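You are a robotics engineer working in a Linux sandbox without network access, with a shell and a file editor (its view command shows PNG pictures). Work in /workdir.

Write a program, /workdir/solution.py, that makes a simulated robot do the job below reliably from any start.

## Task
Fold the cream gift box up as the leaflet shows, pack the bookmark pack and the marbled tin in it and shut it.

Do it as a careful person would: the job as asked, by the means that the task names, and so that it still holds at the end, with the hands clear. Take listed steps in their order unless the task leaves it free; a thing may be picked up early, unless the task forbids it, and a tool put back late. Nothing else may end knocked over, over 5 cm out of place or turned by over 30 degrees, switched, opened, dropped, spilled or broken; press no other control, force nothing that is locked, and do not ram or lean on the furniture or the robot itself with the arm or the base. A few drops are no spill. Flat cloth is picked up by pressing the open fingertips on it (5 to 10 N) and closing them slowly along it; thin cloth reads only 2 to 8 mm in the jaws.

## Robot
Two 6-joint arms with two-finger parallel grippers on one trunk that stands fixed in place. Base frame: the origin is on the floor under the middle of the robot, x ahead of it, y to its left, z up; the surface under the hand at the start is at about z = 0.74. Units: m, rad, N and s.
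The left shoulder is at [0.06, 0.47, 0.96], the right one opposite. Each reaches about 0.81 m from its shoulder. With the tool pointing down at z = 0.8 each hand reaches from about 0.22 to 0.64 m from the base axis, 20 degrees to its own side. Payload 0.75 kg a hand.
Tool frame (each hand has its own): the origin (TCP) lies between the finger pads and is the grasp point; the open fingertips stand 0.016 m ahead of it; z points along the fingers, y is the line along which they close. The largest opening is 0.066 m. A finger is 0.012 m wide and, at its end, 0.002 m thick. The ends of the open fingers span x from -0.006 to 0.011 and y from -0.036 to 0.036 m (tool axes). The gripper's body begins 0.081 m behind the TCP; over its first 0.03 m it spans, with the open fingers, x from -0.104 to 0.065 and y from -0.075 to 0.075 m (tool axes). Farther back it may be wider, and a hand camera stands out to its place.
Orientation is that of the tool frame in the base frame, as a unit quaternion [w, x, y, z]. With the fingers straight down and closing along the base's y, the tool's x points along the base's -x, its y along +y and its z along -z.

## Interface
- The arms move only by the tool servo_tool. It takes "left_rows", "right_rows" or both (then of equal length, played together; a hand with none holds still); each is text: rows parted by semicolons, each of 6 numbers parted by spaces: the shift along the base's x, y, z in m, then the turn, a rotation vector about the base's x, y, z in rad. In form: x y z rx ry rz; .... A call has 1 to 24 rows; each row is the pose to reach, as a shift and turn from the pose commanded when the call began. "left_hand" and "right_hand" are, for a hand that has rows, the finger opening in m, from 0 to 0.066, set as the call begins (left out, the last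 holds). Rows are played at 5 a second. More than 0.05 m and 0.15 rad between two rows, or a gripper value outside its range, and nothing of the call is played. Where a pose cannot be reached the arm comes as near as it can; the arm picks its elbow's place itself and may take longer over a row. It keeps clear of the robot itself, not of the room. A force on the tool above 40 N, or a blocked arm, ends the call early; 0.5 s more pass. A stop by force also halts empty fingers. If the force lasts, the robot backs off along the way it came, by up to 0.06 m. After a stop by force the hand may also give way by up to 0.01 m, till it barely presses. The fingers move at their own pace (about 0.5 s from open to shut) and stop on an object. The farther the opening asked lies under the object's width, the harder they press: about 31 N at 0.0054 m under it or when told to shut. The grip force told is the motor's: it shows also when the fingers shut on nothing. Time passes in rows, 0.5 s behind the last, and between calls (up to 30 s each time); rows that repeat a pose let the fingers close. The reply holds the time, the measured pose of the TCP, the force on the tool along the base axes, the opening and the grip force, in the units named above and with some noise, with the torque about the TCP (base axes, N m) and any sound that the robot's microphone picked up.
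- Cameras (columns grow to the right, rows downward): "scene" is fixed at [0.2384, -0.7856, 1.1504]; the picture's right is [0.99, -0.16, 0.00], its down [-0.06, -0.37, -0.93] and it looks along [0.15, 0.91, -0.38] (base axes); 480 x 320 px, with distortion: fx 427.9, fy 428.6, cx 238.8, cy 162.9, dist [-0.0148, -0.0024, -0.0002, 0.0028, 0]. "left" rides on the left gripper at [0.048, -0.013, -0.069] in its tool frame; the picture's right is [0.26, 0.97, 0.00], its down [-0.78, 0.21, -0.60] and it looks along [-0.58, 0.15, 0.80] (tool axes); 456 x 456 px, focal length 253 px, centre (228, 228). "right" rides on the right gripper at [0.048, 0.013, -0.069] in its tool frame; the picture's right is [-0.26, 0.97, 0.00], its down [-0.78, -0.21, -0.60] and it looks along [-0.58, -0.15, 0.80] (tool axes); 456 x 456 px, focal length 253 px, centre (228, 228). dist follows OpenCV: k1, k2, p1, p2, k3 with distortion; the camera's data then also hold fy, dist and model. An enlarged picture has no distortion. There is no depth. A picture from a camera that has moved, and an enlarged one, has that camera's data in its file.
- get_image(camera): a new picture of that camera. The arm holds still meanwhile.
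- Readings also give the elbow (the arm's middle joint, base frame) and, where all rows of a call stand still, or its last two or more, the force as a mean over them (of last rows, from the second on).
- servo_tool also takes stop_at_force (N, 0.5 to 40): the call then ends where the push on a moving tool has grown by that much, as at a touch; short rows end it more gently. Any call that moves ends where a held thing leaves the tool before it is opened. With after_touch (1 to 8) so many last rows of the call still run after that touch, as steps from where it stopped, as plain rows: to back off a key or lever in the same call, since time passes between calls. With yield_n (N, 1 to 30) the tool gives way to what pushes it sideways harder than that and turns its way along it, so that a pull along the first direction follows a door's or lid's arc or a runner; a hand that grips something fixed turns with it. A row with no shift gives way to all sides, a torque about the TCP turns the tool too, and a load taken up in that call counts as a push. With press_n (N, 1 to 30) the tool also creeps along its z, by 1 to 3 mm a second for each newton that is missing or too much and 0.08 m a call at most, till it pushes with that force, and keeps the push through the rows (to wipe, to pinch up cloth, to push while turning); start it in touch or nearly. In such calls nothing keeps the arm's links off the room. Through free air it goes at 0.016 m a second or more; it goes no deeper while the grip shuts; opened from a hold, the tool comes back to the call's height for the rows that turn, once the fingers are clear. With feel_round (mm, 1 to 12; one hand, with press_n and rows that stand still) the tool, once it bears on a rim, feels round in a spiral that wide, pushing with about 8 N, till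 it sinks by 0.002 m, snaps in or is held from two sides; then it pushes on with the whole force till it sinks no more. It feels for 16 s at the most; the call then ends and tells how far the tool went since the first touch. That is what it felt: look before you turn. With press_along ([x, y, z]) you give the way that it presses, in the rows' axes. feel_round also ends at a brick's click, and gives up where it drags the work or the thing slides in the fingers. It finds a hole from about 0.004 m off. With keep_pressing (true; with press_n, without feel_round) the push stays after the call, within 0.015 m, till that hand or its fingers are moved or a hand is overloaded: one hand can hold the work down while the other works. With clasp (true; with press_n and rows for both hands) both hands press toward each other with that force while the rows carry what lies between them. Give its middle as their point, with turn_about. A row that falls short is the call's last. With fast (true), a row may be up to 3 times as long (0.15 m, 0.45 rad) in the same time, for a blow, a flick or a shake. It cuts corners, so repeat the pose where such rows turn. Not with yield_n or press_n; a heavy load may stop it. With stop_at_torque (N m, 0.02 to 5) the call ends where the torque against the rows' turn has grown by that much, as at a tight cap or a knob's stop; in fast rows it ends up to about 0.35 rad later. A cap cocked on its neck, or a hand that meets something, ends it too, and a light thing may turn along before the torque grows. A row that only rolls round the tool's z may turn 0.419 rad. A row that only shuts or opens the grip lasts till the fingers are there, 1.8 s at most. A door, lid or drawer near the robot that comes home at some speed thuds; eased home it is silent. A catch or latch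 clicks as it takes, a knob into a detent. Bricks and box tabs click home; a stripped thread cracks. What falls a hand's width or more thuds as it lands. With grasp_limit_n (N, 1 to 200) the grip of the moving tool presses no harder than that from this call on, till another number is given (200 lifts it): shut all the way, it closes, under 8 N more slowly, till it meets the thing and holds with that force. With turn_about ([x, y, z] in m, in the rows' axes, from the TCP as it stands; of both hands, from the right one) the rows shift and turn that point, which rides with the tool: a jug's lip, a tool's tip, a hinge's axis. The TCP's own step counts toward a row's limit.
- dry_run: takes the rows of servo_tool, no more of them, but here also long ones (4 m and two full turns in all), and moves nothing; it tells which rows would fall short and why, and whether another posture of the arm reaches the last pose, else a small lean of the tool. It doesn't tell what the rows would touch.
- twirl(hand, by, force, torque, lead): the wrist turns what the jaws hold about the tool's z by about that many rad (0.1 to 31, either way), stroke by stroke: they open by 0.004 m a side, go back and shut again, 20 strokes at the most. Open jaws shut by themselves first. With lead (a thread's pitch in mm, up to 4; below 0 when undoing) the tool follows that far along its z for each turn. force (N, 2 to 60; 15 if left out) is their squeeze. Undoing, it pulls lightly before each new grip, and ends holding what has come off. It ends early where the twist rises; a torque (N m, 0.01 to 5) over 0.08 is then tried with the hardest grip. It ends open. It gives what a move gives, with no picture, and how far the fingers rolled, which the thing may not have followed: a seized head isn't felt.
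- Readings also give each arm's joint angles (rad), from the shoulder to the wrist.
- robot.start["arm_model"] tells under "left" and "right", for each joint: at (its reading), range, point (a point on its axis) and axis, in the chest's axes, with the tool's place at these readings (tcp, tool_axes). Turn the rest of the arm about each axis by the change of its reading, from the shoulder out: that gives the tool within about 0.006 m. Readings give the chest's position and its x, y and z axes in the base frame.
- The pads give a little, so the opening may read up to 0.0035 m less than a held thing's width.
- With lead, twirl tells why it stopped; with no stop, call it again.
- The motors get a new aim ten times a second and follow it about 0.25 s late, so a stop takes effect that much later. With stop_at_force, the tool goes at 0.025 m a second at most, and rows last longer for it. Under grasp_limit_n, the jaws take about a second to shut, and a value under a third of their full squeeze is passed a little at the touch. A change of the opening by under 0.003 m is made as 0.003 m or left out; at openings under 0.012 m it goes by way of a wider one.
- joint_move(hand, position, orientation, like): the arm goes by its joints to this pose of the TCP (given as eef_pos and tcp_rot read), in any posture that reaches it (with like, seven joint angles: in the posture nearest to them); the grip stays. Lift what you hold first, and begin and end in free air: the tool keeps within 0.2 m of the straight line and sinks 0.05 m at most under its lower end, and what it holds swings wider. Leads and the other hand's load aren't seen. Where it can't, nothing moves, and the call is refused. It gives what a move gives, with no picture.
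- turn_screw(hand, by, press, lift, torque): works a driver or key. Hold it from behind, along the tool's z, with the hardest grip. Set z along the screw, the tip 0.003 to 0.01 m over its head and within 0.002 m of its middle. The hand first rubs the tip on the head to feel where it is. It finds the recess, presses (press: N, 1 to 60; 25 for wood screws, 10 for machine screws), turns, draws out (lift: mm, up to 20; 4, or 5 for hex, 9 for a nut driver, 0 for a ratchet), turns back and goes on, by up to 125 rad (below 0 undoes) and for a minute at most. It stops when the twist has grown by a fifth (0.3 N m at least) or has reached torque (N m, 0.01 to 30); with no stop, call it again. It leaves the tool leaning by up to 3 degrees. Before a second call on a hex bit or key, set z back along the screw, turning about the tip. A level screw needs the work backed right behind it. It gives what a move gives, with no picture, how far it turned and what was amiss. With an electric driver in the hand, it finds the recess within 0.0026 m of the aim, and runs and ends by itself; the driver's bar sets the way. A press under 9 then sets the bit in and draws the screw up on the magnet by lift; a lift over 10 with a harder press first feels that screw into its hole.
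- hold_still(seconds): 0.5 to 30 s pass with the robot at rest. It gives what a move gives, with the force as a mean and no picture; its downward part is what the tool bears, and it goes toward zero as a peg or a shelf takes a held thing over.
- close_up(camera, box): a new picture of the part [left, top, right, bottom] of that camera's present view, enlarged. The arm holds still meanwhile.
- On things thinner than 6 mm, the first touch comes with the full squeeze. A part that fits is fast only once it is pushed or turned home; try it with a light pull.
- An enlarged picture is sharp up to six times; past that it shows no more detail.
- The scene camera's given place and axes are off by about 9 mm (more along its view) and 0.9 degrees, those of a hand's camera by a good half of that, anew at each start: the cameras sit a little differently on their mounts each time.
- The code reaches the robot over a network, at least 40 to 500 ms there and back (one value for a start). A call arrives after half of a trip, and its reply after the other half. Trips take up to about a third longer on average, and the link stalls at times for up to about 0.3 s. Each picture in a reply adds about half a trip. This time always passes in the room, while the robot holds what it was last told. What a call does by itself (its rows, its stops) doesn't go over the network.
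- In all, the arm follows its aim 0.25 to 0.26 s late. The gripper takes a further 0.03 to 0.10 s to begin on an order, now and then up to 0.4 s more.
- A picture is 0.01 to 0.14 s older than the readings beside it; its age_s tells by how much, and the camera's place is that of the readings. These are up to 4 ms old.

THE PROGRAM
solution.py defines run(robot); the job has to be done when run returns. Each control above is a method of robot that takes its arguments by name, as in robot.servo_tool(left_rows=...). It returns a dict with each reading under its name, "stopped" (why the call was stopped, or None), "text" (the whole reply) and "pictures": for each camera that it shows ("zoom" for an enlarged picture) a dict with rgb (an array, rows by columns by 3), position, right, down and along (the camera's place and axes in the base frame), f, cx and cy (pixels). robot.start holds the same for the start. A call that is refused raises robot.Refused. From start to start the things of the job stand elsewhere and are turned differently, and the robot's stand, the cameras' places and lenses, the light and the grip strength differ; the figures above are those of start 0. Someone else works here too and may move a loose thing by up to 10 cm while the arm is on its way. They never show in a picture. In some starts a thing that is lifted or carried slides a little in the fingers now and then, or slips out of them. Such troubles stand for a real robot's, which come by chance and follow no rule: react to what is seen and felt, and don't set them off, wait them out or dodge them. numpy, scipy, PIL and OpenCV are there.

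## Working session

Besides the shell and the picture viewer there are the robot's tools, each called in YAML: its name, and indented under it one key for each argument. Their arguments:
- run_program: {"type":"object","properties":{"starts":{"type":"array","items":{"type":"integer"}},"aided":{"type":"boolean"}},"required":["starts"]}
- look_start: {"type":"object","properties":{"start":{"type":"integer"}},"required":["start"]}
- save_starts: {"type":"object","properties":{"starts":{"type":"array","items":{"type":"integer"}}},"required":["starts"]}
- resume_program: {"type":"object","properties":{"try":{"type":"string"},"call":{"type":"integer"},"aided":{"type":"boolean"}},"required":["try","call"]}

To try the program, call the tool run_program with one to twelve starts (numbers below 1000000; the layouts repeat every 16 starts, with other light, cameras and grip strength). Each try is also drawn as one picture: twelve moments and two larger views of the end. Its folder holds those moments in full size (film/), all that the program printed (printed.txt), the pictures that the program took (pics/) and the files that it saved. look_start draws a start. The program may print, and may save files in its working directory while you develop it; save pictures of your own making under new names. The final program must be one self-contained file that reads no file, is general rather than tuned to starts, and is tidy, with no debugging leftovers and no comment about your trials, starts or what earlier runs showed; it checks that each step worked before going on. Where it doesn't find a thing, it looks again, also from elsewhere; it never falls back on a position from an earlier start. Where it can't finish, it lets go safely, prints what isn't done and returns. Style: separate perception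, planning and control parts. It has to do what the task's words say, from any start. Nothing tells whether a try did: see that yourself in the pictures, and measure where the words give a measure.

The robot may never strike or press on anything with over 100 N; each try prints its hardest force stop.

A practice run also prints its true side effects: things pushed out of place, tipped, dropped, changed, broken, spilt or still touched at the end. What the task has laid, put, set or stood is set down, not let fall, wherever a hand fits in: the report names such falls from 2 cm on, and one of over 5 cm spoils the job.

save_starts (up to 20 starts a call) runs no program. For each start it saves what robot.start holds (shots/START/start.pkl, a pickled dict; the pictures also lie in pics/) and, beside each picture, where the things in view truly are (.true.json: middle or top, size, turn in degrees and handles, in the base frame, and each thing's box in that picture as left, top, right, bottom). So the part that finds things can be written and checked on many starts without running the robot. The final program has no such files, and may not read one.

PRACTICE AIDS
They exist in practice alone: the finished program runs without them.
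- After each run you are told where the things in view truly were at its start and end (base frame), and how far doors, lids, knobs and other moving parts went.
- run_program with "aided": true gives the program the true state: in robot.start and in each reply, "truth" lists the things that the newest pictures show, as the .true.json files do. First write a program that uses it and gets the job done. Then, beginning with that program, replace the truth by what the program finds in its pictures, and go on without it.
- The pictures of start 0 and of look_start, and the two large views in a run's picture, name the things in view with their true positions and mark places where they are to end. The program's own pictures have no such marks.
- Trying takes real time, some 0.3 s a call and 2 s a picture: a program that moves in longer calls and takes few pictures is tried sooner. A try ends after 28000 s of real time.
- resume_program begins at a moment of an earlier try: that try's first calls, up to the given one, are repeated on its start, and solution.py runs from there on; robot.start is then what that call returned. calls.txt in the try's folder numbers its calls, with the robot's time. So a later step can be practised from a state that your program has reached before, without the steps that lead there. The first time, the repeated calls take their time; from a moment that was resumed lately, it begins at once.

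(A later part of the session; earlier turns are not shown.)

```bash
cd /workdir; cat src/g_skills.py src/h_folding.py
```

```text
# ======================================================================================
# Skills
# ======================================================================================

# Which way each joint turns as a hand arrives at its viewpoints, so that its friction shows.
ARRIVALS = np.array([(1, 1, 1, 1, 1, 1), (-1, -1, -1, -1, -1, -1), (1, -1, 1, -1, 1, -1), (-1, 1, -1, 1, -1, 1)])
HOVER = 70.


class Worker:
    """Gets the hands about, looks at things, and slides them over the table."""

    def __init__(self, robot):
        self.motion = Motion(robot)
        self.watch = Watch(self.motion)
        self.arms, self.box = self.motion.arms, self.watch.box

    @property
    def floor(self):
        """The height above which a hand is clear of all the things."""
        return TABLE + max(self.box.corners()[:, 2].max() + 22, 60)

    def travel(self, hand, goal, opening=WIDE):
        self.motion.travel(hand, goal, self.floor, opening)

    def trace(self, hand, aims, opening=None, thing=None, **settings):
        """Moves a hand through aims that are given in the frame of the box, or of `thing`."""
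        thing = thing or self.box
        thing.doubts[:3] = np.maximum(thing.doubts[:3], TOUCHED)
        self.motion.move({hand: [goal.at(thing.spot) for goal in aims]}, {hand: opening}, **settings)

    def park(self, hand):
        if np.linalg.norm(self.arms[hand].goal.tip - parked(hand).tip) > 5:
            self.travel(hand, parked(hand))

    def viewpoints(self, hand, target, distances, count, near=None):
        return viewpoints(hand, target, distances, count, self.floor, self.watch.ground,
                          self.arms[OTHER_HAND[hand]].balls(), near)

    def calibrate(self, hand, count):
        """Looks at the flat blank from several sides. Tells how many of the pictures showed it."""
        self.park(OTHER_HAND[hand])
        sightings = 0
        goals = self.viewpoints(hand, to_world(self.box.spot, BLANK_MIDDLE)[0], (340, 260, 480), count)
        for goal, signs in zip(goals, itertools.cycle(ARRIVALS)):
            self.motion.travel(hand, goal, self.floor + 50, WIDE, signs)
            sightings += self.watch.sight_blank(self.watch.shoot(hand))
        return sightings

    def scan(self, hand, places=((300, 220), (520, 220))):
        """Pictures of places on the table, to a hand's own side."""
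        side, shots = np.sign(SHOULDER[hand][1]), []
        self.park(OTHER_HAND[hand])
        for x, y in places:
            goal, = self.viewpoints(hand, np.array([x, side * y, TABLE]), (380, 450), 1)
            self.travel(hand, goal)
            shots.append(self.watch.shoot(hand))
        return shots

    def inspect(self, hand, thing, target=(0, 0, 0), creases=()):
        """Finds a thing from a distance, from as many viewpoints as it takes to see it and to
        make out the angles of `creases`."""
        goals = self.viewpoints(hand, to_world(thing.spot, target)[0], (280, 340, 420), 4, self.arms[hand].goal)
        for k, goal in enumerate(goals):
            self.travel(hand, goal)
            searches = (NEAR, MOVED, LOST) if k and thing.creases else (NEAR, MOVED)
            if self.watch.look(hand, thing, searches) and all(map(thing.is_sure_of, creases)):
                return
        raise Trouble('the %s cannot be made out' % thing.name)

    def approach(self, hand, hover, opening=WIDE, thing=None, creases=()):
        """Brings a hand to an aim over the box, or over `thing`, and looks how that lies."""
        thing = thing or self.box
        goal = hover.at(thing.spot)
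        self.travel(hand, goal, opening)
        seen = self.watch.look(hand, thing) and all(map(thing.is_sure_of, creases))
        if not seen:
            self.inspect(hand, thing, hover.tip * [.7, .7, 0], creases)
        if np.linalg.norm(hover.at(thing.spot).tip - goal.tip) > 25:
            raise Trouble('the %s has moved' % thing.name)
        if not seen:
            self.travel(hand, hover.at(thing.spot), opening)

    def hold_down(self, hold, force=12.):
        self.travel(hold.hand, pressing(hold).raised(12).at(self.box.spot), hold.opening)
        self.trace(hold.hand, [pressing(hold).raised(5), pressing(hold), pressing(hold, force / 2), pressing(hold, force)])

    def let_go(self, hand):
        self.motion.rise(hand, self.floor - TABLE)

    def slide(self, thing, goal, holds, tolerance):
        """Presses on a thing and slides it, stroke by stroke, to the spot `goal`."""
        for _ in range(9):
            turn = abs(wrapped(goal[2] - thing.spot[2])) if thing.creases else 0
            if np.linalg.norm(goal[:2] - thing.spot[:2]) < tolerance and turn <= SLIGHT_TURN:
                return
            chosen, spots = next_stroke(thing, goal, holds, self.watch.ground, self.watch.others(thing))
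            if not len(spots):
                raise Trouble('no hand can slide the %s' % thing.name)
            first = chosen[0]
            self.park(OTHER_HAND[first.hand])
            self.approach(first.hand, pressing(first).raised(HOVER), thing=thing)
            for hold in chosen[1:]:
                self.travel(hold.hand, pressing(hold).raised(HOVER).at(thing.spot))
            self._stroke(thing, chosen, spots)
            if not self.watch.look(first.hand, thing):
                self.park(OTHER_HAND[first.hand])
                self.inspect(first.hand, thing)
        raise Trouble('the %s does not slide' % thing.name)

    def _stroke(self, thing, holds, spots, force=5.):
        paths = lambda stages: {hold.hand: [pressing(hold, press).shifted(height * UP).at(spot) for spot, height, press in stages]
                                for hold in holds}
        self.motion.move(paths([(thing.spot, 7, 0), (thing.spot, 0, 0), (thing.spot, 0, force)]),
                         {hold.hand: hold.opening for hold in holds}, step=25)
        thing.doubts[:3] = TOUCHED
        self.motion.move(paths([(spot, 0, force) for spot in spots]), step=22, turn_step=4, lead=.8)
        self.motion.move(paths([(spots[-1], 0, force)]), hold=1, lead=0)
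        thing.values[:3] = spots[-1]
        self.motion.move(paths([(spots[-1], 6, 0), (spots[-1], HOVER + 30, 0)]), {hold.hand: WIDE for hold in holds})


class Folder(Worker):
    """Folds the box."""

    def fold_up(self, name):
        """Folds a panel up with one hand, in as many goes as it takes to stay up."""
        site = CLAW_SITES[name]
        for go in range(7):
            self.approach('left', claw_aim(site, 14, 0, WIDE, HOVER), creases=site.creases[:1])
            angle = max(0., sum(self.box[crease] for crease in site.creases))
            claw = next((claw for claw in site.claws if angle < claw.below), None)
            if claw is None:
                return
            if go < 6:
                self._claw(site, claw, angle)
        raise Trouble('the %s does not stay up' % name)

    def _claw(self, site, claw, angle, press=17.):
        """One finger stands on the card. The other closes on the panel's edge, and the hand rolls."""
        reach, height = site.length * heading(angle)
        inset, upright = min(60 - reach, claw.inset), -2.5 * (angle <= 4)
        stance = lambda roll, opening, lift=0., force=0.: claw_aim(site, inset, roll, opening, lift, force)
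        trace = lambda aims, opening=None, **settings: self.trace('left', aims, opening, **settings)
        self.box.expect_between(site.creases[0], angle - 4, 104 if claw.pinch else angle + 40)
        self.box.unsettle([name for name, crease in self.box.creases.items() if crease.parent in site.creases], 2.4)
        trace([stance(upright, WIDE, height + 20)])
        trace([stance(upright, WIDE, *stage) for stage in ((10, 0), (6, 0), (0, 0), (0, press / 2), (0, press))], step=20)
        trace([stance(upright, inset + reach, 0, press)], claw.closing, squeeze=12, hold=3)
        standing = self.arms['left'].opening - reach
        rolls = np.linspace(upright, claw.roll, 1 + int(np.ceil((claw.roll - upright) / 8.2)))[1:]
        trace([stance(roll, claw_opening(site.length, height, standing, roll), 0, press) for roll in rolls])
        if claw.pinch:
            trace([stance(claw.roll, 7, 0, press)], 0, squeeze=22, hold=4 + 5 * claw.pinch)
            trace([stance(claw.roll - 2, 17, 0, 5)], 17, squeeze=FULL_SQUEEZE)
            trace([stance(claw.roll - 8, 27, 0, 4)], 27)
            trace([stance(28, 38, 0, 3), stance(18, 38, 2), stance(10, 38, 8)], 38)
            trace([stance(8, 50, 10), stance(0, 50, site.length + 15)], 50)
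        else:
            narrow = self.arms['left'].opening
            wide = np.clip(narrow + 16, 50, WIDE)
            trace([stance(.7 * claw.roll, (narrow + wide) / 2, 1, 3), stance(.5 * claw.roll, wide, 4),
                   stance(.4 * claw.roll, wide, 8), stance(0, wide, .8 * site.length + 20)], wide, squeeze=FULL_SQUEEZE)

    def turn_ears(self, names, hold, peak, enough):
        """Turns ears in, as far as `peak`, till they rest at `enough`. The other hand holds the box."""
        holding = False
        for name in names:
            ear = EARS[name]
            for go in range(4):
                self.approach(ear.hand, ear_aim(ear, self.box[name], HOVER + 5), 40, creases=[name])
                if self.box[name] >= enough:
                    break
                if go == 3:
                    raise Trouble('the %s does not stay in' % name)
                if not holding:
                    self.hold_down(hold)
                    holding = True
                self._turn_ear(name, peak)
        if holding:
            self.let_go(hold.hand)
            self.park(hold.hand)

    def _turn_ear(self, name, peak, force=1.4):
        ear, start, side = EARS[name], self.box[name], self.box.creases[name].parent
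        outward, rest = 30 / np.tan(self.box[side] * DEG), springback(peak) + 6
        trace = lambda aims, opening=None, **settings: self.trace(ear.hand, aims, opening, **settings)
        self.box.expect_between(name, start - 4, rest + 12)
        self.box.unsettle([side], 4)
        trace([ear_aim(ear, start, height, outward + 2) for height in (HOVER + 5, 30)], 30)
        trace([ear_aim(ear, start, 30, outward / 2)], 4, squeeze=25, hold=2)
        trace([ear_aim(ear, angle, 30, outward / 2 * max(0, 1 - angle / 40), force)
               for angle in np.linspace(start, peak - 15, int((peak - start) / 8))[1:]], lead=.8)
        trace([ear_aim(ear, angle, force=force) for angle in (peak - 7, peak)], lead=.8, hold=10)
        trace([ear_aim(ear, rest + (peak - rest) * part, force=force * part) for part in np.linspace(1, 0, 10)[1:]])
        trace([ear_aim(ear, rest, height, outward / 2) for height in (30, 30, HOVER + 5)], 25, squeeze=FULL_SQUEEZE)

    def roll_front(self):
        """Pushes the front wall up, folds the inner wall over the ears, and pinches its tabs home."""
        box = self.box
        trace = lambda aims, opening=None, **settings: self.trace('right', aims, opening, **settings)
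        self.park('left')
        self.approach('right', midline_aim((-150, HOVER + 10), -30), creases=['front'])
        front, rim, inner = (max(0, box[crease]) for crease in FRONT_CREASES)
        under = lambda angle: strip_contact(angle, rim + angle / 3, inner + angle / 4)
        start = np.maximum(under(front), [-999, 3])
        opening = min(20, (start[1] - 3) / sind(40))
        self.travel('right', midline_aim(start + [-18, 35], -40, opening / 2).at(box.spot), opening)
        self.hold_down(HOLD_BASE_FROM_BEHIND)
        for crease in FRONT_CREASES:
            box.expect_between(crease, 0, 100)
        trace([midline_aim(start + [gap, 0], -40, opening / 2) for gap in (-12, 0)]
              + [midline_aim(under(front + angle), -40, opening / 2, 2 * heading(20)) for angle in range(4, 21, 4)], step=12)
        trace([midline_aim(strip_contact(angle, 14 + angle / 15, 10), -40, 22, (1.5, 0)) for angle in range(28, 69, 8)],
              44, step=16, lead=.8)
        for stage in FOLD_OVER:
            trace([fold_over_aim(*pose) for pose in stage], step=12, lead=.8)
        self.trace('left', [pressing(HOLD_BASE_FROM_BEHIND).shifted(shift) for shift in ((0, 0, 6), (0, 30, 60), (0, 90, 80))])
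        for pose in FOLD_DOWN:
            trace([fold_over_aim(*pose)], pose.opening, step=8, turn_step=5.7, lead=.8)
        pinch = lambda lean, force=0.: midline_aim((-58.5, 17), lean, 4.75, (0, -force))
        trace([pinch(3, 3)], 0, step=5, hold=5, lead=0)
        for lean in (-5, 5):
            trace([pinch(lean, 5)], turn_step=3.4, hold=1, lead=0)
        trace([pinch(0)], 24, hold=3)
        self.let_go('right')
        for crease in FRONT_CREASES:
            box.expect(crease, 90, 5)

    def press(self, hold, force, seconds):
        self.hold_down(hold, force / 2)
        self.trace(hold.hand, [pressing(hold, force)], hold=5 * seconds)
        self.let_go(hold.hand)

    def raise_back(self):
        """Lifts the lid by a wing till the back wall stands, so that its crease sets."""
        box = self.box
        trace = lambda aims, opening=None, **settings: self.trace('left', aims, opening, **settings)
        self.approach('left', wing_aim(box['back'], box['lid']).raised(55), 40)
        back, lid = box['back'], box['lid']
        self.hold_down(HOLD_BASE_FROM_FRONT)
        box.expect_between('back', back - 4, 55)
        box.expect_between('lid', lid - 6, lid + 16)
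        trace([wing_aim(back, lid).raised(height) for height in (40, 0)], 30, step=15)
        trace([wing_aim(back, lid)], 0, squeeze=12, hold=5)
        trace([wing_aim(angle, lid + angle / 5, 1) for angle in np.linspace(back, 40, 7)[1:]], lead=.8)
        trace([wing_aim(angle, lid + 8, 1) for angle in np.linspace(40, 80, 7)[1:]], lead=.8, hold=10)
        trace([wing_aim(42 + 38 * part, lid + 2 + 6 * part, part) for part in np.linspace(1, 0, 7)[1:]], lead=0)
        trace([wing_aim(42, lid + 2).raised(height) for height in (0, 0, 50)], 20, squeeze=FULL_SQUEEZE, lead=0)
        self.let_go('right')

    def shut_lid(self):
        """The left hand swings the lid over while the right one holds the box and then tucks the flap in."""
        box = self.box
        left = lambda aims, **settings: self.trace('left', aims, lead=.8, **settings)
        right = lambda aims, **settings: self.trace('right', aims, **settings)
        self.approach('right', pressing(HOLD_RIM_LOW).raised(45), creases=['back'])
        back, lid, flap = box['back'], box['lid'], box['flap']
        self.travel('left', lid_aim(back, lid, 85, 42, gap=25).at(box.spot), 64)
        self.hold_down(HOLD_RIM_LOW, 13)
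        box.expect_between('back', 30, 95)
        box.expect_between('lid', 0, 95)
        left([lid_aim(back, lid, 85, 42, gap=5)]
             + [lid_aim(back + (82 - back) * part, lid + (22 - lid) * part, 85 + 3 * part, 42, 1.2 * part)
                for part in np.linspace(0, 1, 8)])
        left([lid_aim(82 + 8 * min(1, 3 * part), 22 + 28 * part, 88 - 36 * part, 42 - 7 * part, 1.5 + 1.5 * part)
              for part in np.linspace(0, 1, 8)[1:]])
        left([lid_aim(90, angle, along, 35, 3) for angle, along in ((54, 53), (58, 55), (62, 56))])
        right([midline_aim((-55, height), -50) for height in (52, 57)], hold=1)
        right([midline_aim((-100, 62), -50), midline_aim((-110, 120), -45), flap_aim(90, 62, flap, 16)])
        tucking = lambda lid, angle: flap_aim(90, lid, angle, force=(angle - flap) / 14)
        right([tucking(60, angle) for angle in np.linspace(flap, 77, 4)], lead=.8)
        for stage in TUCK_IN:
            self.motion.move({'left': [lid_aim(90, angle, 55, 35, 3.5).at(box.spot) for angle, _ in stage],
                              'right': [tucking(*angles).at(box.spot) for angles in stage]}, lead=.8)
        left([lid_aim(90, angle, 55, 35, 3.5) for angle in (79, 82)])
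        right([midline_aim(point, -40) for point in ((-75, 62), (-110, 80))])
        left([lid_aim(90, angle, 55, 35, 5) for angle in (85, 88, 91)])
        self.trace('left', [lid_aim(90, 90, 55, 35).shifted(shift) for shift in ((0, 0, 10), (0, 20, 40), (0, 40, 90))])
        for crease in ('back', 'lid', 'flap'):
            box.expect(crease, 90, 4)


class Packer(Folder):
    """Puts the items into the box."""

    def find(self, item):
        """Looks where an item was last seen, and then all over the table."""
        try:
            return self.inspect('right', item)
        except Trouble:
            shots = self.scan('right', SEARCH_PLACES)
        if not self.watch.search_item(item, shots):
            raise Trouble('the %s is not to be found' % item.name)
        item.level = CARD * is_in_box(item, self.box)

    def clear_away(self, item):
        holds = drag_holds(['right'], [(0, 0, item.height + 1)], 24, (-20, 0, 20))
        goal = parking_spot(item, self.watch.ground, self.watch.others(item))
        self.slide(item, goal, holds, 25)

    def pack(self, item, place):
        """Takes an item from where it lies and sets it down at `place` in the box."""
        plan = lambda: packing_moves(item, self.box, place, self.watch.ground, self.watch.others(item))
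        if plan() is None:
            self.clear_away(item)
        take, put, yaw = plan() or (None,) * 3
        if take is None:
            raise Trouble('the %s cannot be taken where it lies' % item.name)
        self.approach('right', take.raised(HOVER), thing=item)
        self.trace('right', [take.raised(height) for height in (45, 25)], thing=item, lead=.8)
        self.trace('right', [take], thing=item, step=12, lead=0)
        self.trace('right', [take], 0, item, squeeze=16, hold=6, lead=0)
        try:
            self._carry(item, take, put)
        except Trouble:
            self._set_down(item)
            raise
        item.values[:], item.level = [*to_world(self.box.spot, [*place, 0])[0, :2], wrapped(self.box.spot[2] + yaw)], CARD

    def _carry(self, item, take, put, clearance=68.):
        arm = self.arms['right']
        self._check_grip(item)
        start, end = take.raised(clearance).at(item.spot), put.raised(clearance).at(self.box.spot)
        self.motion.move({'right': [start] + swing('right', start, end, .14)}, step=45, carrying=True)
        self._check_grip(item)
        self.watch.look('right', self.box, (NEAR, MOVED), item)
        self.trace('right', [put.raised(height) for height in (clearance, 35)], lead=.8, carrying=True)
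        self.trace('right', [put.raised(12), put], step=12, lead=0, carrying=True)
        self.trace('right', [put, put, put.raised(HOVER + 10)], arm.opening + 12, squeeze=FULL_SQUEEZE, lead=0)

    def _check_grip(self, item):
        if abs(self.arms['right'].opening - item.width) > 6:
            raise Trouble('the %s is not in the hand' % item.name)

    def _set_down(self, item):
        pass
```

```bash
cd /workdir; cat src/i_job.py src/e_control.py
```

```text
# ======================================================================================
# The job
# ======================================================================================

class Job(Packer):
    """The steps of the job. Each begins by looking, so that it can be taken again."""

    def steps(self):
        return [('find the things', self.survey),
                ('make room', self.make_room),
                ('lay the blank ready', self.lay_ready),
                ('fold the sides up', self.fold_sides),
                ('crease the inner wall', self.crease_strip),
                ('turn the back ears in', self.turn_back_ears),
                ('turn the front ears in', self.turn_front_ears),
                ('lock the front wall', self.lock_front),
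                ('fold the wings and the flap up', self.fold_lid),
                ('raise the back wall', self.fold_back),
                ('pack the box', self.pack_items),
                ('shut the box', self.shut)]

    def bring(self, name):
        """Slides the box, if need be, to where the next piece of work can be done."""
        ground = self.watch.ground
        stations = list(STATIONS.values())[list(STATIONS).index(name):]
        if not stations[0].suits(self.box, ground):
            self.slide(self.box, best_spot(stations[:4], self.box, ground), box_holds(self.box), 10)

    def survey(self):
        watch = self.watch
        watch.search_blank()
        watch.calibration.spots.append(self.box.spot)
        for hand in HANDS:
            if self.calibrate(hand, 5) < 2:
                raise Trouble('the blank does not show')
            watch.survey += self.scan(hand)
        for item in watch.items:
            if not watch.search_item(item, watch.survey[-8:]):
                self.find(item)
        watch.map_table()

    def make_room(self):
        for item in sorted(self.watch.items, key=lambda item: item.spot[1]):
            if is_in_the_way(item):
                self.clear_away(item)

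    def lay_ready(self):
        self.bring('sides')
        self.watch.calibration.spots.append(self.box.spot)
        for hand in HANDS[::-1]:
            self.calibrate(hand, 3)

    def fold_sides(self):
        self.park('right')
        for name in ('far side', 'near side'):
            self.bring('sides')
            self.fold_up(name)

    def crease_strip(self):
        self.bring('strip')
        self.fold_up('strip')

    def turn_back_ears(self):
        self.bring('back ears')
        self.turn_ears(BACK_EARS, HOLD_FRONT_WALL, 166, 70)

    def turn_front_ears(self):
        self.bring('front ears')
        self.park('left')
        self.turn_ears(FRONT_EARS, HOLD_BACK_WALL, 135, 60)

    def lock_front(self):
        self.bring('front')
        self.roll_front()
        self.press(PRESS_RIM, 20, 5)
        self.inspect('right', self.box, (0, -60, 25), ['front'])
        if self.box['front'] < 84:
            raise Trouble('the front wall stands at %.0f degrees' % self.box['front'])

    def fold_lid(self):
        self.park('right')
        for name in ('near wing', 'far wing', 'flap'):
            self.bring('wings')
            self.fold_up(name)

    def fold_back(self):
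        self.bring('back')
        self.turn_ears(BACK_EARS, HOLD_RIM, 166, 87)
        self.raise_back()
        self.inspect('left', self.box, (0, 80, 25), ['back'])

    def pack_items(self):
        self.bring('pack')
        self.park('left')
        for item, x in zip(self.watch.items, (-28.5, 53.5)):
            self.find(item)
            self.pack(item, (x, 2))
            self.inspect('right', item)

    def shut(self):
        self.bring('shut')
        self.shut_lid()
        self.park('left')
        self.inspect('right', self.box, (0, 0, 40), ['back', 'lid'])

    def recover(self):
        for hand, arm in self.arms.items():
            self.motion.rise(hand, self.floor - TABLE, arm.opening + 12)
        for hand in HANDS:
            self.park(hand)

    def take(self, step, tries=3):
        for left in reversed(range(tries)):
            try:
                return step()
            except Trouble as trouble:
                print('Trouble:', trouble)
                self.recover()
                if not left:
                    raise


def run(robot):
    job = Job(robot)
    steps = job.steps()
    for k, (_, step) in enumerate(steps):
        try:
            job.take(step)
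        except Trouble:
            print('Not done:', ', '.join(name for name, _ in steps[k:]))
            return
    job.recover()
    print('The box is folded, packed and shut.')
# ======================================================================================
# Control
# ======================================================================================

STIFFNESS = np.array([70., 290., 250., 35., 130., 8.])  # of the joints, in N m / rad
ROWS_PER_CALL = 24
FULL_SQUEEZE = 200


def jacobian(hand, joints):
    """How the TCP shifts (in m) and turns with each joint."""
    tcp, _, axes, pivots = arm_frames(hand, joints)
    return np.vstack([np.cross(axes, tcp - pivots).T / 1000, axes.T])


def gravity_torques(hand, joints):
    tcp, turn, axes, pivots = arm_frames(hand, joints)
    centres = np.array([pivots[1:3].mean(0), pivots[2:4].mean(0), tcp - turn @ [10, 0, 115]])
    weights = np.array([7.8, 6.9, 7.4]) * (np.arange(6)[:, None] <= [1, 2, 5])
    return np.einsum('jk,jkn,jn->j', weights, np.cross(centres - pivots[:, None], -UP) / 1000, axes)


def steps_between(first, second, step, turn_step):
    turn = np.linalg.norm(rotvec(second.turn @ first.turn.T)) / DEG
    return int(np.ceil(max(np.linalg.norm(second.tcp - first.tcp) / step, turn / turn_step, 1)))


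def subdivided(starts, ends, step, turn_step):
    """Equally many aims for each hand, from after its start up to its end."""
    count = max(steps_between(starts[hand], ends[hand], step, turn_step) for hand in ends)
    return [{hand: starts[hand].toward(ends[hand], k / count) for hand in ends} for k in range(1, count + 1)]


def swing(hand, start, end, pace):
    """Aims along which all joints turn evenly, by up to `pace` each time, and so stay in their
    ranges. None of them is lower than the straight line."""
    ends = [joints_for(hand, goal.tcp, goal.turn) for goal in (start, end)]
    count = 2 + int(max(np.linalg.norm(end.tip - start.tip) / 200, abs(ends[1] - ends[0]).max(),
                        1.5 * np.linalg.norm(end.turn[:, 2] - start.turn[:, 2])) / pace)
    aims = [aim_of_tool(*tool_pose(hand, joints)) for joints in np.linspace(*ends, count)]
    heights = np.linspace(start.tip[2], end.tip[2], count)
    return [goal.raised(max(0, height - goal.tip[2])) for goal, height in zip(aims, heights)][1:-1] + [end]


class Arm:
    """An arm with soft joints. They stay behind their command by an offset, by sag, by friction
    and by the load; the arm learns the first three as it moves, and commands that much ahead."""

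    def __init__(self, hand, start):
        self.hand = hand
        self.read(start)
        self.eye = HandEye(hand, *tool_pose(hand, self.joints), stated_camera(start['pictures'][hand]))
        self.lag = np.r_[np.zeros(6), 0, -1.5, -3, -10, -20, -2, 2.5, 16, 8, 6, 6, 4] / 1000
        self.covariance = np.diag(np.r_[np.zeros(6), .01, 1.5, 3, 10, 15, 3, 1, 4, 3, 3, 3, 3] / 1000) ** 2
        self.signs, self.trim = np.zeros(6), np.zeros(3)
        self.anchor()

    def read(self, reply):
        turn = Rotation.from_quat(np.roll(reply[self.hand + '_tcp_rot'], -1)).as_matrix()
        self.joints = joints_for(self.hand, 1000 * np.array(reply[self.hand + '_eef_pos']), turn)
        self.opening = 1000 * reply[self.hand + '_width']

    @property
    def pose(self):
        return aim_of_tool(*self.eye.tool(self.joints)).shifted(self.eye.bias)

    def balls(self):
        """Centres and radii of balls that fill the hand and the arm."""
        tcp, turn, _, pivots = arm_frames(self.hand, self.joints + self.eye.offsets(self.joints))
        links = np.vstack([np.linspace(pivots[3], pivots[2], 8), np.linspace(pivots[2], pivots[1], 8)])
        return np.vstack([HAND_BALLS[:, :3] @ turn.T + tcp, links]), np.r_[HAND_BALLS[:, 3], np.full(16, 40)]

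    def anchor(self):
        """Follows the robot where it drops its command for the measured pose."""
        self.due, self.run, self.goal = self.joints, np.zeros(6), self.pose
        self.command = self._command(self.joints, np.zeros(6), 0)
        self.covariance[:6, :6] += np.diag([.003] * 3 + [.006] * 3) ** 2

    def command_for(self, goal):
        true = joints_for(self.hand, goal.tcp + self.trim - self.eye.bias, goal.turn)
        due = true - self.eye.offsets(true)
        change, self.due = due - self.due, due
        self.run = np.where(change * self.run >= 0, self.run + change, change)
        turned = abs(self.run) > .0015
        turned[1:3] &= goal.force[2] > -3
        self.signs = np.where(turned, np.sign(self.run), self.signs)
        load = jacobian(self.hand, due).T @ np.r_[goal.force, goal.torque] / STIFFNESS
        return self._command(due, self.signs, load)

    def learn(self, before):
        """Learns from the joints that came, slowly and freely, from `before` to where they are."""
        behind = joints_for(self.hand, self.command.tcp, self.command.turn) - self.joints
        moved = (abs(self.run) > .012) & ((self.joints - before) * self.signs > .008)
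        noises = np.array([1.5, 2, 3, 4, 4, 4]) / 1000
        for terms, lag, noise in zip(self._lag_terms(self.joints, self.signs)[moved], behind[moved], noises[moved]):
            gain = self.covariance @ terms / (terms @ self.covariance @ terms + noise ** 2)
            self.lag += gain * (lag - terms @ self.lag)
            self.covariance -= np.outer(gain, terms @ self.covariance)

    def _command(self, joints, signs, load):
        return aim_of_tool(*tool_pose(self.hand, joints + self._lag_terms(joints, signs) @ self.lag + load))

    def _lag_terms(self, joints, signs):
        forward = jacobian(self.hand, joints)
        inverse = forward.T @ np.linalg.inv(forward @ forward.T + 1e-6 * np.eye(6))
        return np.c_[inverse[:, :3], inverse[:, 3:] @ tool_pose(self.hand, joints)[1],
                     np.diag(gravity_torques(self.hand, joints)), np.diag(signs)]


class Motion:
    """Moves the two arms."""

    def __init__(self, robot):
        self.robot = robot
        self.arms = {hand: Arm(hand, robot.start) for hand in HANDS}

    def call(self, control, **arguments):
        try:
            reply = getattr(self.robot, control)(**arguments)
        except self.robot.Refused as refusal:
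            raise Trouble('the robot refused: %s' % refusal)
        if 'left_eef_pos' in reply:
            for arm in self.arms.values():
                arm.read(reply)
        return reply

    def move(self, paths, openings=None, step=35., turn_step=8.4, hold=0, squeeze=None, lead=None,
             fast=False, carrying=False):
        """Takes hands through their lists of aims, and stays at the last for `hold` rows.
        With `lead`, that part of what a fingertip then misses is added to its next aims."""
        steps, last = [], {hand: self.arms[hand].goal for hand in paths}
        for k in range(max(map(len, paths.values()))):
            following = {hand: path[min(k, len(path) - 1)] for hand, path in paths.items()}
            steps += subdivided(last, following, step, turn_step)
            last = following
        settings = {hand + '_hand': float(np.clip(opening, 0, WIDE)) / 1000
                    for hand, opening in (openings or {}).items() if opening is not None}
        settings.update({'grasp_limit_n': squeeze} if squeeze else {}, **{'fast': True} if fast else {})
        for hand in paths:
            self.arms[hand].trim *= lead is not None
        steps += [last] * hold
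        while steps:
            steps = self._play(steps, settings, carrying)
        for hand in paths:
            arm = self.arms[hand]
            arm.trim = np.clip(arm.trim + (lead or 0) * (last[hand].tip - arm.pose.tip), -12, 12)

    def _play(self, steps, settings, carrying):
        """Plays steps till they end or the robot drops its command, and returns those left over."""
        arms = [self.arms[hand] for hand in steps[0]]
        limits = (148, 25.2) if settings.get('fast') else (49, 8.5)
        rows, owners, last = [], [], {arm.hand: arm.command for arm in arms}
        for k, goals in enumerate(steps):
            commands = {arm.hand: arm.command_for(goals[arm.hand]) for arm in arms}
            rows += subdivided(last, commands, *limits)
            owners += [k] * (len(rows) - len(owners))
            last = commands
        for arm in arms:
            arm.goal = steps[-1][arm.hand]
        for first in range(0, len(rows), ROWS_PER_CALL):
            chunk = rows[first:first + ROWS_PER_CALL]
            texts = {arm.hand + '_rows': ';'.join(self._row(arm.command, row[arm.hand]) for row in chunk) for arm in arms}
            reply = self.call('servo_tool', **texts, **settings)
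            for arm in arms:
                arm.command = chunk[-1][arm.hand]
            if reply['stopped']:
                pressing_hands = {hand: arm.goal for hand, arm in self.arms.items() if arm.goal.force.any()}
                for arm in self.arms.values():
                    arm.anchor()
                if carrying or 'left the tool' not in reply['stopped']:
                    raise Trouble(reply['stopped'])
                row = first + int(re.search(r'row (\d+)|$', reply['stopped']).group(1) or len(chunk)) - 1
                return [{**pressing_hands, **goals} for goals in steps[owners[min(row, len(rows) - 1)]:]]
            short = [arm for arm in arms if arm.hand + ' hand out of reach' in reply['text']]
            for arm in short:
                arm.anchor()
            if short:
                return steps[owners[first + len(chunk) - 1] + 1:]
        return []

    @staticmethod
    def _row(origin, command):
        numbers = np.r_[(command.tcp - origin.tcp) / 1000, rotvec(command.turn @ origin.turn.T)]
        return ' '.join('%.5f' % number for number in numbers)

    def travel(self, hand, goal, floor, opening, signs=None):
        """Brings a free hand to its aim, keeping above `floor` on the way. It arrives slowly:
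        from above, or with the joints turning as `signs` says."""
        arm, end = self.arms[hand], goal.raised(22)
        if signs is not None:
            end = aim_of_tool(*tool_pose(hand, joints_for(hand, goal.tcp, goal.turn) - .035 * signs))
        start, over = (pose.raised(max(0, floor - pose.tip[2])) for pose in (arm.goal, end))
        path = [start] + swing(hand, start, over, .3)
        if end.tip[2] < floor:
            path += [over, end]
        self.move({hand: path}, {hand: opening}, step=75, turn_step=25, squeeze=FULL_SQUEEZE, fast=True)
        before = arm.joints
        self.move({hand: [goal]}, step=8, turn_step=1.5)
        if np.allclose(arm.goal.tip, goal.tip):
            arm.learn(before)

    def rise(self, hand, height, opening=None):
        """Takes the load off a hand and lifts it straight up, to `height` above the table."""
        goal = self.arms[hand].goal
        self.move({hand: [goal.raised(6), goal.raised(max(12, TABLE + height - goal.tip[2]))]}, {hand: opening})
```

```bash
cd /workdir; cat src/a_geometry.py src/b_shapes.py src/f_watch.py
```

```text
"""Folds the gift box, packs the bookmark pack and the tin in it, and shuts it.

Lengths are in mm and forces in N. Joint angles are in rad, all other angles in degrees.
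A spot is (x, y, yaw) on the table. In the box's own frame x runs along the front wall,
y from the front wall to the lid and z up from the table.

The parts: geometry, shapes of the things, perception, planning, control, skills, the job.
"""
import itertools
import re
from collections import namedtuple

import cv2
import numpy as np
from scipy import ndimage
from scipy.optimize import least_squares
from scipy.spatial.transform import Rotation


class Trouble(Exception):
    """A step did not go as planned."""


# ======================================================================================
# Geometry
# ======================================================================================

DEG = np.pi / 180
UP = np.array([0., 0., 1.])
TABLE = 740.
HANDS = ('left', 'right')
SHOULDER = {'left': np.array([60., 470., 960.]), 'right': np.array([60., -470., 960.])}
UPPER_ARM = np.array([59.55, 0., 300.])
FOREARM = 300.
WRIST_TO_TCP = 199.8
TIP = np.array([2.5, 0., 16.])  # between the fingertips, in the tool frame
WIDE = 66.

# Balls (x, y, z, radius) that fill the hand, in the tool frame.
HAND_BALLS = np.array([(2, 25, 0, 16), (2, -25, 0, 16), (0, 30, -45, 30), (0, -30, -45, 30),
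                       (0, 55, -100, 22), (0, -55, -100, 22), (-80, 0, -105, 26),
                       (45, 0, -90, 24), (0, 0, -140, 45), (0, 0, -200, 45)], float)


def sind(angle):
    return np.sin(angle * DEG)


def cosd(angle):
    return np.cos(angle * DEG)


def heading(angle):
    return np.array([cosd(angle), sind(angle)])


def wrapped(angle):
    return (angle + 180) % 360 - 180


def unit(vector):
    return vector / np.maximum(np.linalg.norm(vector, axis=-1, keepdims=True), 1e-9)


def rotation(vector):
    return Rotation.from_rotvec(vector).as_matrix()


def rotvec(matrix):
    return Rotation.from_matrix(matrix).as_rotvec()


def about(axis, radians):
    """Rotation matrices about coordinate axis 0, 1 or 2."""
    i, j = (axis + 1) % 3, (axis + 2) % 3
    matrix = np.zeros(np.shape(radians) + (3, 3))
    matrix[..., axis, axis] = 1
    matrix[..., i, i] = matrix[..., j, j] = np.cos(radians)
    matrix[..., j, i] = np.sin(radians)
    matrix[..., i, j] = -np.sin(radians)
    return matrix


def frame_of(spot):
    """Axes and origin of one spot or of many."""
    spot = np.asarray(spot, float)
    return about(2, spot[..., 2] * DEG), spot * [1, 1, 0] + TABLE * UP


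def to_world(spot, points):
    axes, origin = frame_of(spot)
    return np.atleast_2d(points) @ np.swapaxes(axes, -1, -2) + origin[..., None, :]


def to_local(spot, points):
    axes, origin = frame_of(spot)
    return (points - origin) @ axes


def grid(*axes):
    return np.stack(np.meshgrid(*axes, indexing='ij'), -1).reshape(-1, len(axes)).astype(float)


def arm_frames(hand, joints):
    """The TCP, the tool's axes, and each joint's axis and a point on it."""
    turns = list(itertools.accumulate(map(about, (2, 1, 1, 2, 1, 2), joints), np.matmul))
    shoulder = SHOULDER[hand]
    elbow = shoulder + turns[1] @ UPPER_ARM
    wrist = elbow + FOREARM * turns[2][:, 2]
    axes = np.array([turn[:, k] for turn, k in zip(turns, (2, 1, 1, 2, 1, 2))])
    pivots = np.array([shoulder, shoulder, elbow, wrist, wrist, wrist])
    return wrist + WRIST_TO_TCP * turns[5][:, 2], turns[5], axes, pivots


def tool_pose(hand, joints):
    return arm_frames(hand, joints)[:2]


def joints_for(hand, tcp, turn):
    """Joint angles, elbow up, for one tool pose or for many."""
    x, y, z = np.moveaxis(tcp - WRIST_TO_TCP * turn[..., 2] - SHOULDER[hand], -1, 0)
    upper, crank = np.linalg.norm(UPPER_ARM), np.arctan2(UPPER_ARM[0], UPPER_ARM[2])
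    bend = np.arccos(np.clip((x * x + y * y + z * z - upper ** 2 - FOREARM ** 2)
                             / (2 * upper * FOREARM), -1, 1))
    waist = np.arctan2(y, x)
    shoulder = (np.arctan2(np.hypot(x, y), z) - crank
                - np.arctan2(FOREARM * np.sin(bend), upper + FOREARM * np.cos(bend)))
    elbow = bend + crank
    rest = np.swapaxes(about(2, waist) @ about(1, shoulder + elbow), -1, -2) @ turn
    return np.stack([waist, shoulder, elbow, np.arctan2(rest[..., 1, 2], rest[..., 0, 2]),
                     np.arccos(np.clip(rest[..., 2, 2], -1, 1)),
                     np.arctan2(rest[..., 2, 1], -rest[..., 2, 0])], -1)


def hand_turn(closing, lean=(0, 0)):
    """Fingers down and closing along a level direction, the wrist leaning over by `lean`."""
    across = np.array([closing[0], closing[1], 0.])
    upright = np.stack([np.cross(across, -UP), across, -UP], 1)
    return rotation(np.cross(UP, [lean[0], lean[1], 0.]) * DEG) @ upright


class Aim(namedtuple('Aim', 'tip turn force torque')):
    """A goal for a hand: the point between the fingertips, the tool's axes, and the force
    and the torque about the TCP (N m) that the hand is to exert there."""

    @property
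    def tcp(self):
        return self.tip - self.turn @ TIP

    def shifted(self, shift):
        return self._replace(tip=self.tip + shift)

    def raised(self, height):
        return aim(self.tip + height * UP, self.turn)

    def at(self, spot):
        axes, origin = frame_of(spot)
        return Aim(axes @ self.tip + origin, axes @ self.turn, axes @ self.force, axes @ self.torque)

    def toward(self, other, part):
        turn = rotation(rotvec(other.turn @ self.turn.T) * part) @ self.turn
        mix = lambda a, b: a + (b - a) * part
        return Aim(mix(self.tip, other.tip), turn, mix(self.force, other.force),
                   mix(self.torque, other.torque))


def aim(point, turn, finger=0., push=(0, 0, 0)):
    """Puts on `point` the fingertip that lies `finger` off the middle, along the closing axis."""
    push = np.asarray(push, float)
    lever = turn @ (TIP + [0, finger, 0]) / 1000
    return Aim(np.asarray(point, float) - finger * turn[:, 1], turn, push, np.cross(lever, push))


def aim_of_tool(tcp, turn):
    return aim(tcp + turn @ TIP, turn)


# ======================================================================================
# Shapes of the things
# ======================================================================================

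CARD = 2.8  # thickness
HALF_WIDTH, HALF_DEPTH, WALL = 91.5, 66.6, 47.1
RIM, INNER, LID, FLAP = 6.7, 44., 122.9, 39.2
EAR_CREASE, WING_CREASE = 63.2, 87.
BLANK_MIDDLE = np.array([0., 55., 0.])

# Usual colours of the surfaces. Card turns from SHADED to LIT as it faces up.
COLOURS = {'table': (84, 100, 95), 'card': (205, 192, 178), 'shaded': (125, 98, 70),
           'cut': (70, 55, 40), 'print': (105, 120, 185), 'red': (190, 75, 75),
           'band': (195, 165, 130), 'green': (90, 150, 80)}


def colour_code(rgb):
    """Brightness and two hues, such that light and colour cast only add a constant."""
    red, green, blue = np.moveaxis(np.log(np.asarray(rgb, np.float32) + 12), -1, 0)
    return np.stack([red, 3 * (red - green), 1.5 * (blue - green)], -1)


class Slab:
    """A convex outline with a thickness: one rigid piece of a thing."""

    def __init__(self, part, outline, low=0., high=CARD, looks=('card', 'card', 'cut'), creases=()):
        corners = np.array(outline, float)
        self.part = part
        sides = np.roll(corners, -1, 0) - corners
        normals = unit(sides[:, ::-1] * [1, -1])
        normals *= np.sign(np.sum(normals * (corners - corners.mean(0)), 1))[:, None]
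        self.normals = np.vstack([UP, -UP, np.c_[normals, np.zeros(len(corners))]])
        self.levels = np.r_[high, -low, np.sum(normals * corners, 1)]
        faces = list(looks[:2]) + ['card' if k in creases else looks[2] for k in range(len(corners))]
        self.codes = colour_code([COLOURS[face] for face in faces])
        self.is_card = np.array([face == 'card' for face in faces])
        self.corners = np.c_[corners, np.full(len(corners), high)]
        points, tangents = [], []
        for corner, side in zip(corners, sides):
            count = int(round(np.linalg.norm(side) / 7))
            for k, z in itertools.product(range(count), (low, high) if high - low > 1 else (high,)):
                points.append([*(corner + side * (k + .5) / count), z])
                tangents.append([*unit(side), 0])
        self.points, self.tangents = np.array(points), np.array(tangents)

    def first_hit(self, eye, rays):
        """For rays in the slab's own frame: how far off it is met (or inf), and on which face."""
        slope = rays @ self.normals.T + 1e-9
        reach = (self.levels - self.normals @ eye) / slope
        entries = np.where(slope < 0, reach, -np.inf)
        entry, leaving = entries.max(1), np.where(slope >= 0, reach, np.inf).min(1)
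        return np.where((entry > 0) & (entry < leaving), entry, np.inf), entries.argmax(1)


def mirrored(*right_half):
    return list(right_half) + [(-x, y) for x, y in reversed(right_half)]


def band(half_width, near, far):
    return mirrored((half_width, near), (half_width, far))


Crease = namedtuple('Crease', 'parent point outward')


def box_pieces():
    """The blank's creases and slabs, as it lies flat."""
    creases = {'front': Crease('base', (0, -HALF_DEPTH), (0, -1)),
               'rim': Crease('front', (0, -113.7), (0, -1)),
               'inner': Crease('rim', (0, -120.4), (0, -1)),
               'back': Crease('base', (0, HALF_DEPTH), (0, 1)),
               'lid': Crease('back', (0, 113.6), (0, 1)),
               'flap': Crease('lid', (0, 236.5), (0, 1))}
    slabs = [Slab('base', band(HALF_WIDTH, -HALF_DEPTH, HALF_DEPTH), creases=range(4)),
             Slab('front', band(HALF_WIDTH, -65.5, -114.5), creases=(1, 3)),
             Slab('rim', band(88, -112.6, -121.5), creases=(1, 3)),
             Slab('inner', mirrored((88, -119.6), (85, -164.3)), creases=(3,)),
             Slab('back', band(HALF_WIDTH, 65.5, 113.6), creases=(1, 3)),
             Slab('lid', band(88, 112.5, 237), looks=('card', 'print', 'card')),
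             Slab('flap', mirrored((82, 235.5), (70.5, 275.7)), creases=(3,))]
    for side, sign in (('near', -1), ('far', 1)):
        flip = lambda *corners: [(sign * x, y) for x, y in corners]
        wall, wing = side + ' side', side + ' wing'
        front_ear, back_ear = side + ' front ear', side + ' back ear'
        creases.update({wall: Crease('base', (sign * HALF_WIDTH, 0), (sign, 0)),
                        front_ear: Crease(wall, (0, -EAR_CREASE), (0, -1)),
                        back_ear: Crease(wall, (0, EAR_CREASE), (0, 1)),
                        wing: Crease('lid', (sign * WING_CREASE, 185), (sign, 0))})
        slabs += [
            Slab(wall, flip((90.4, -63.2), (138.7, -63.2), (138.7, 63.2), (90.4, 63.2)), creases=(0, 2, 3)),
            Slab(front_ear, flip((94, -62), (136.4, -62), (136.4, -103), (125.5, -122.2), (94, -122.2)),
                 creases=(0,)),
            Slab(back_ear, flip((94, 62), (136.4, 62), (136.4, 98), (126, 116.7), (94, 116.7)), creases=(0,)),
            Slab(wing, flip((87, 231), (87, 120.5), (94, 120.5), (110, 133), (126, 165), (126, 217)),
                 creases=(0,)),
            Slab('inner', flip((32, -163), (67, -163), (65, -167.4), (34, -167.4))),
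            Slab('base', flip((32, -61.7), (68.5, -61.7), (68.5, -57), (32, -57)), CARD, CARD + .1,
                 ('table',) * 3)]
    return creases, slabs


class Thing:
    """Slabs joined by creases. `values` holds the spot and then each crease's angle;
    `doubts` holds how far each of them may be off. It lies `level` above the table."""

    turn_limit = 180  # beyond which a turn looks like a smaller one

    def __init__(self, name, slabs, creases=()):
        self.name, self.slabs, self.creases, self.level = name, slabs, dict(creases), 0.
        self.index = {crease: 3 + k for k, crease in enumerate(self.creases)}
        self.values = np.zeros(3 + len(self.creases))
        self.doubts = np.r_[100., 100., 100., np.full(len(self.creases), .1)]

    @property
    def spot(self):
        return self.values[:3].copy()

    def __getitem__(self, crease):
        return self.values[self.index[crease]]

    def expect(self, crease, angle, doubt):
        self.values[self.index[crease]], self.doubts[self.index[crease]] = angle, doubt

    def expect_between(self, crease, least, most):
        self.expect(crease, (least + most) / 2, (most - least) / 4)

    def unsettle(self, creases, doubt):
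        for crease in creases:
            self.expect(crease, self[crease], max(doubt, self.doubts[self.index[crease]]))

    def is_sure_of(self, crease):
        return self.doubts[self.index[crease]] < 4

    def frames(self, values=None):
        """Axes and origin of each slab."""
        values = self.values if values is None else values
        axes, origin = frame_of(values[:3])
        parts = {'base': (axes, origin + self.level * UP)}
        for (name, crease), angle in zip(self.creases.items(), values[3:]):
            axes, origin = parts[crease.parent]
            x, y = crease.outward
            turn = about(0, y * angle * DEG) if y else about(1, -x * angle * DEG)
            pivot = np.array([*crease.point, CARD / 2])
            parts[name] = axes @ turn, origin + axes @ (pivot - turn @ pivot)
        return [parts[slab.part] for slab in self.slabs]

    def corners(self):
        """The slabs' corners in the thing's own frame."""
        frames = self.frames(np.r_[0, 0, 0, self.values[3:]])
        return np.vstack([slab.corners @ axes.T + origin - TABLE * UP
                          for slab, (axes, origin) in zip(self.slabs, frames)])

    def edge_points(self, values=None):
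        return np.vstack([slab.points @ axes.T + origin for slab, (axes, origin) in zip(self.slabs, self.frames(values))])

    @property
    def radius(self):
        return np.linalg.norm(self.corners(), axis=1).max()


class Item(Thing):
    """A rigid thing to pack. Its width lies along its x."""

    def __init__(self, name, width, length, height, slabs):
        super().__init__(name, slabs)
        self.width, self.length, self.height = width, length, height
        self.is_round = width == length
        self.turn_limit = 0 if self.is_round else 90


def make_box():
    creases, slabs = box_pieces()
    return Thing('box', slabs, creases)


def make_pack():
    return Item('bookmark pack', 42, 100, 18,
                [Slab('base', band(21, -50, 50), 0, 18, ('red', 'shaded', 'shaded')),
                 Slab('base', band(21, -15, 15), 18, 18.1, ('band',) * 3)])


def make_tin():
    green_top = [23 * heading(angle) for angle in range(0, 360, 10)]
    return Item('tin', 51, 51, 20, [Slab('base', green_top, 19.9, 20, ('green',) * 3)])


# ======================================================================================
# Keeping track of the things
# ======================================================================================

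Shot = namedtuple('Shot', 'hand picture joints opening other_arm')
OTHER_HAND = {'left': 'right', 'right': 'left'}

# How far off, and by how much turned, a thing is searched for.
NEAR, MOVED, LOST = (15, 6), (130, 45), (200, 180)
# How far the spot of a thing may be off.
AT_REST, TOUCHED = np.array([3., 3., 1.]), np.array([8., 8., 3.])


class Watch:
    """Takes pictures, and keeps track of where the things are and how far the box is folded."""

    def __init__(self, motion):
        self.motion, self.arms = motion, motion.arms
        self.box, self.items = make_box(), [make_pack(), make_tin()]
        self.known, self.ground = [self.box], None
        self.calibration = Calibration({hand: arm.eye for hand, arm in self.arms.items()})
        pictures = motion.robot.start['pictures']
        self.survey = [self._shot(hand, pictures[hand]) for hand in HANDS]

    def _shot(self, hand, picture):
        arm = self.arms[hand]
        return Shot(hand, picture, arm.eye.joints_of(stated_camera(picture)), arm.opening,
                    self.arms[OTHER_HAND[hand]].balls())

    def shoot(self, hand):
        return self._shot(hand, self.motion.call('get_image', camera=hand)['pictures'][hand])

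    def view(self, shot):
        eye = self.arms[shot.hand].eye
        view = View(shot.picture, eye.camera(shot.joints))
        view.hide_fingers(*eye.tool(shot.joints), shot.opening)
        view.hide_balls(*shot.other_arm)
        return view

    def others(self, thing):
        return [other for other in self.known if other is not thing]

    def search_blank(self):
        """Finds the blank roughly, anywhere in the scene or the latest pictures of the survey."""
        picture = self.motion.call('get_image', camera='scene')['pictures']['scene']
        views = [View(picture, stated_camera(picture))] + [self.view(shot) for shot in self.survey[-4:]]
        for arm in self.arms.values():
            views[0].hide_balls(*arm.balls())
        self.box.values[:3] = search_spot(self.box, np.r_[440, 100, 0, self.box.values[3:]], views, 270, 180, 18)

    def sight_blank(self, shot):
        """Learns from a picture of the flat blank where the hand truly is. Tells whether it showed."""
        eye = self.arms[shot.hand].eye
        self.survey.append(shot)
        eye.camera_place = camera_by_fingers([s.picture for s in self.survey if s.hand == shot.hand], eye.mount)
        view = self.view(shot)
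        view.camera = search_camera(self.box, view, 12 if self.calibration.count(shot.hand) < 2 else 6)
        self.box.doubts[:3] = .01
        fit = refine(self.box, self.box.values, view, UNCALIBRATED, (12, 8, 6, 4, 3, 2, 2))
        self.box.doubts[:3] = AT_REST
        if quality(fit) < .6:
            return False
        self.calibration.add(shot.hand, shot.joints, fit)
        self.box.values[:3], eye.bias = self.calibration.spots[-1], np.zeros(3)
        return True

    def search_item(self, item, shots):
        """Finds an item anywhere in some pictures. Tells whether it showed."""
        views, others = [self.view(shot) for shot in shots], self.others(item)
        item.level, item.doubts[:] = 0., 100
        item.values[:] = search_spot(item, np.array([440., -60., 0.]), views, 330, 180, 9, others)
        best = max((locate(item, view, 20, 20, others) for view in views), key=quality)
        return self._adopt(item, best)

    def map_table(self):
        self.ground = TableMap([(self.view(shot), self.known) for shot in self.survey], self.known)

    def look(self, hand, thing, searches=(NEAR,), load=None):
        """Fits a thing to a new picture, searching as widely as need be. Tells whether it showed.
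        `load` is an item in the hand."""
        shot = self.shoot(hand)
        view = self.view(shot)
        if load:
            pose = self.arms[hand].pose
            ends = np.outer(np.linspace(-.5, .5, 5), (load.length - load.width) * pose.turn[:, 0])
            view.hide_balls(pose.tcp + ends, np.full(5, .75 * load.width))
        doubts = thing.doubts.copy()
        for span, turn_span in searches:
            thing.doubts[:3] = doubts[:3] if (span, turn_span) == NEAR else 100
            fit = locate(thing, view, span, turn_span * (1 if thing.creases else 3), self.others(thing))
            if self._adopt(thing, fit):
                self.arms[hand].eye.settle(shot.joints, fit.camera)
                return True
        thing.doubts = doubts
        return False

    def _adopt(self, thing, fit):
        if quality(fit) < .55:
            return False
        thing.values = fit.values
        thing.doubts = np.maximum(fit.doubts, np.r_[AT_REST, np.where(fit.values[3:] > 3, 2, .5)])
        if thing not in self.known:
            self.known.append(thing)
        return True
```

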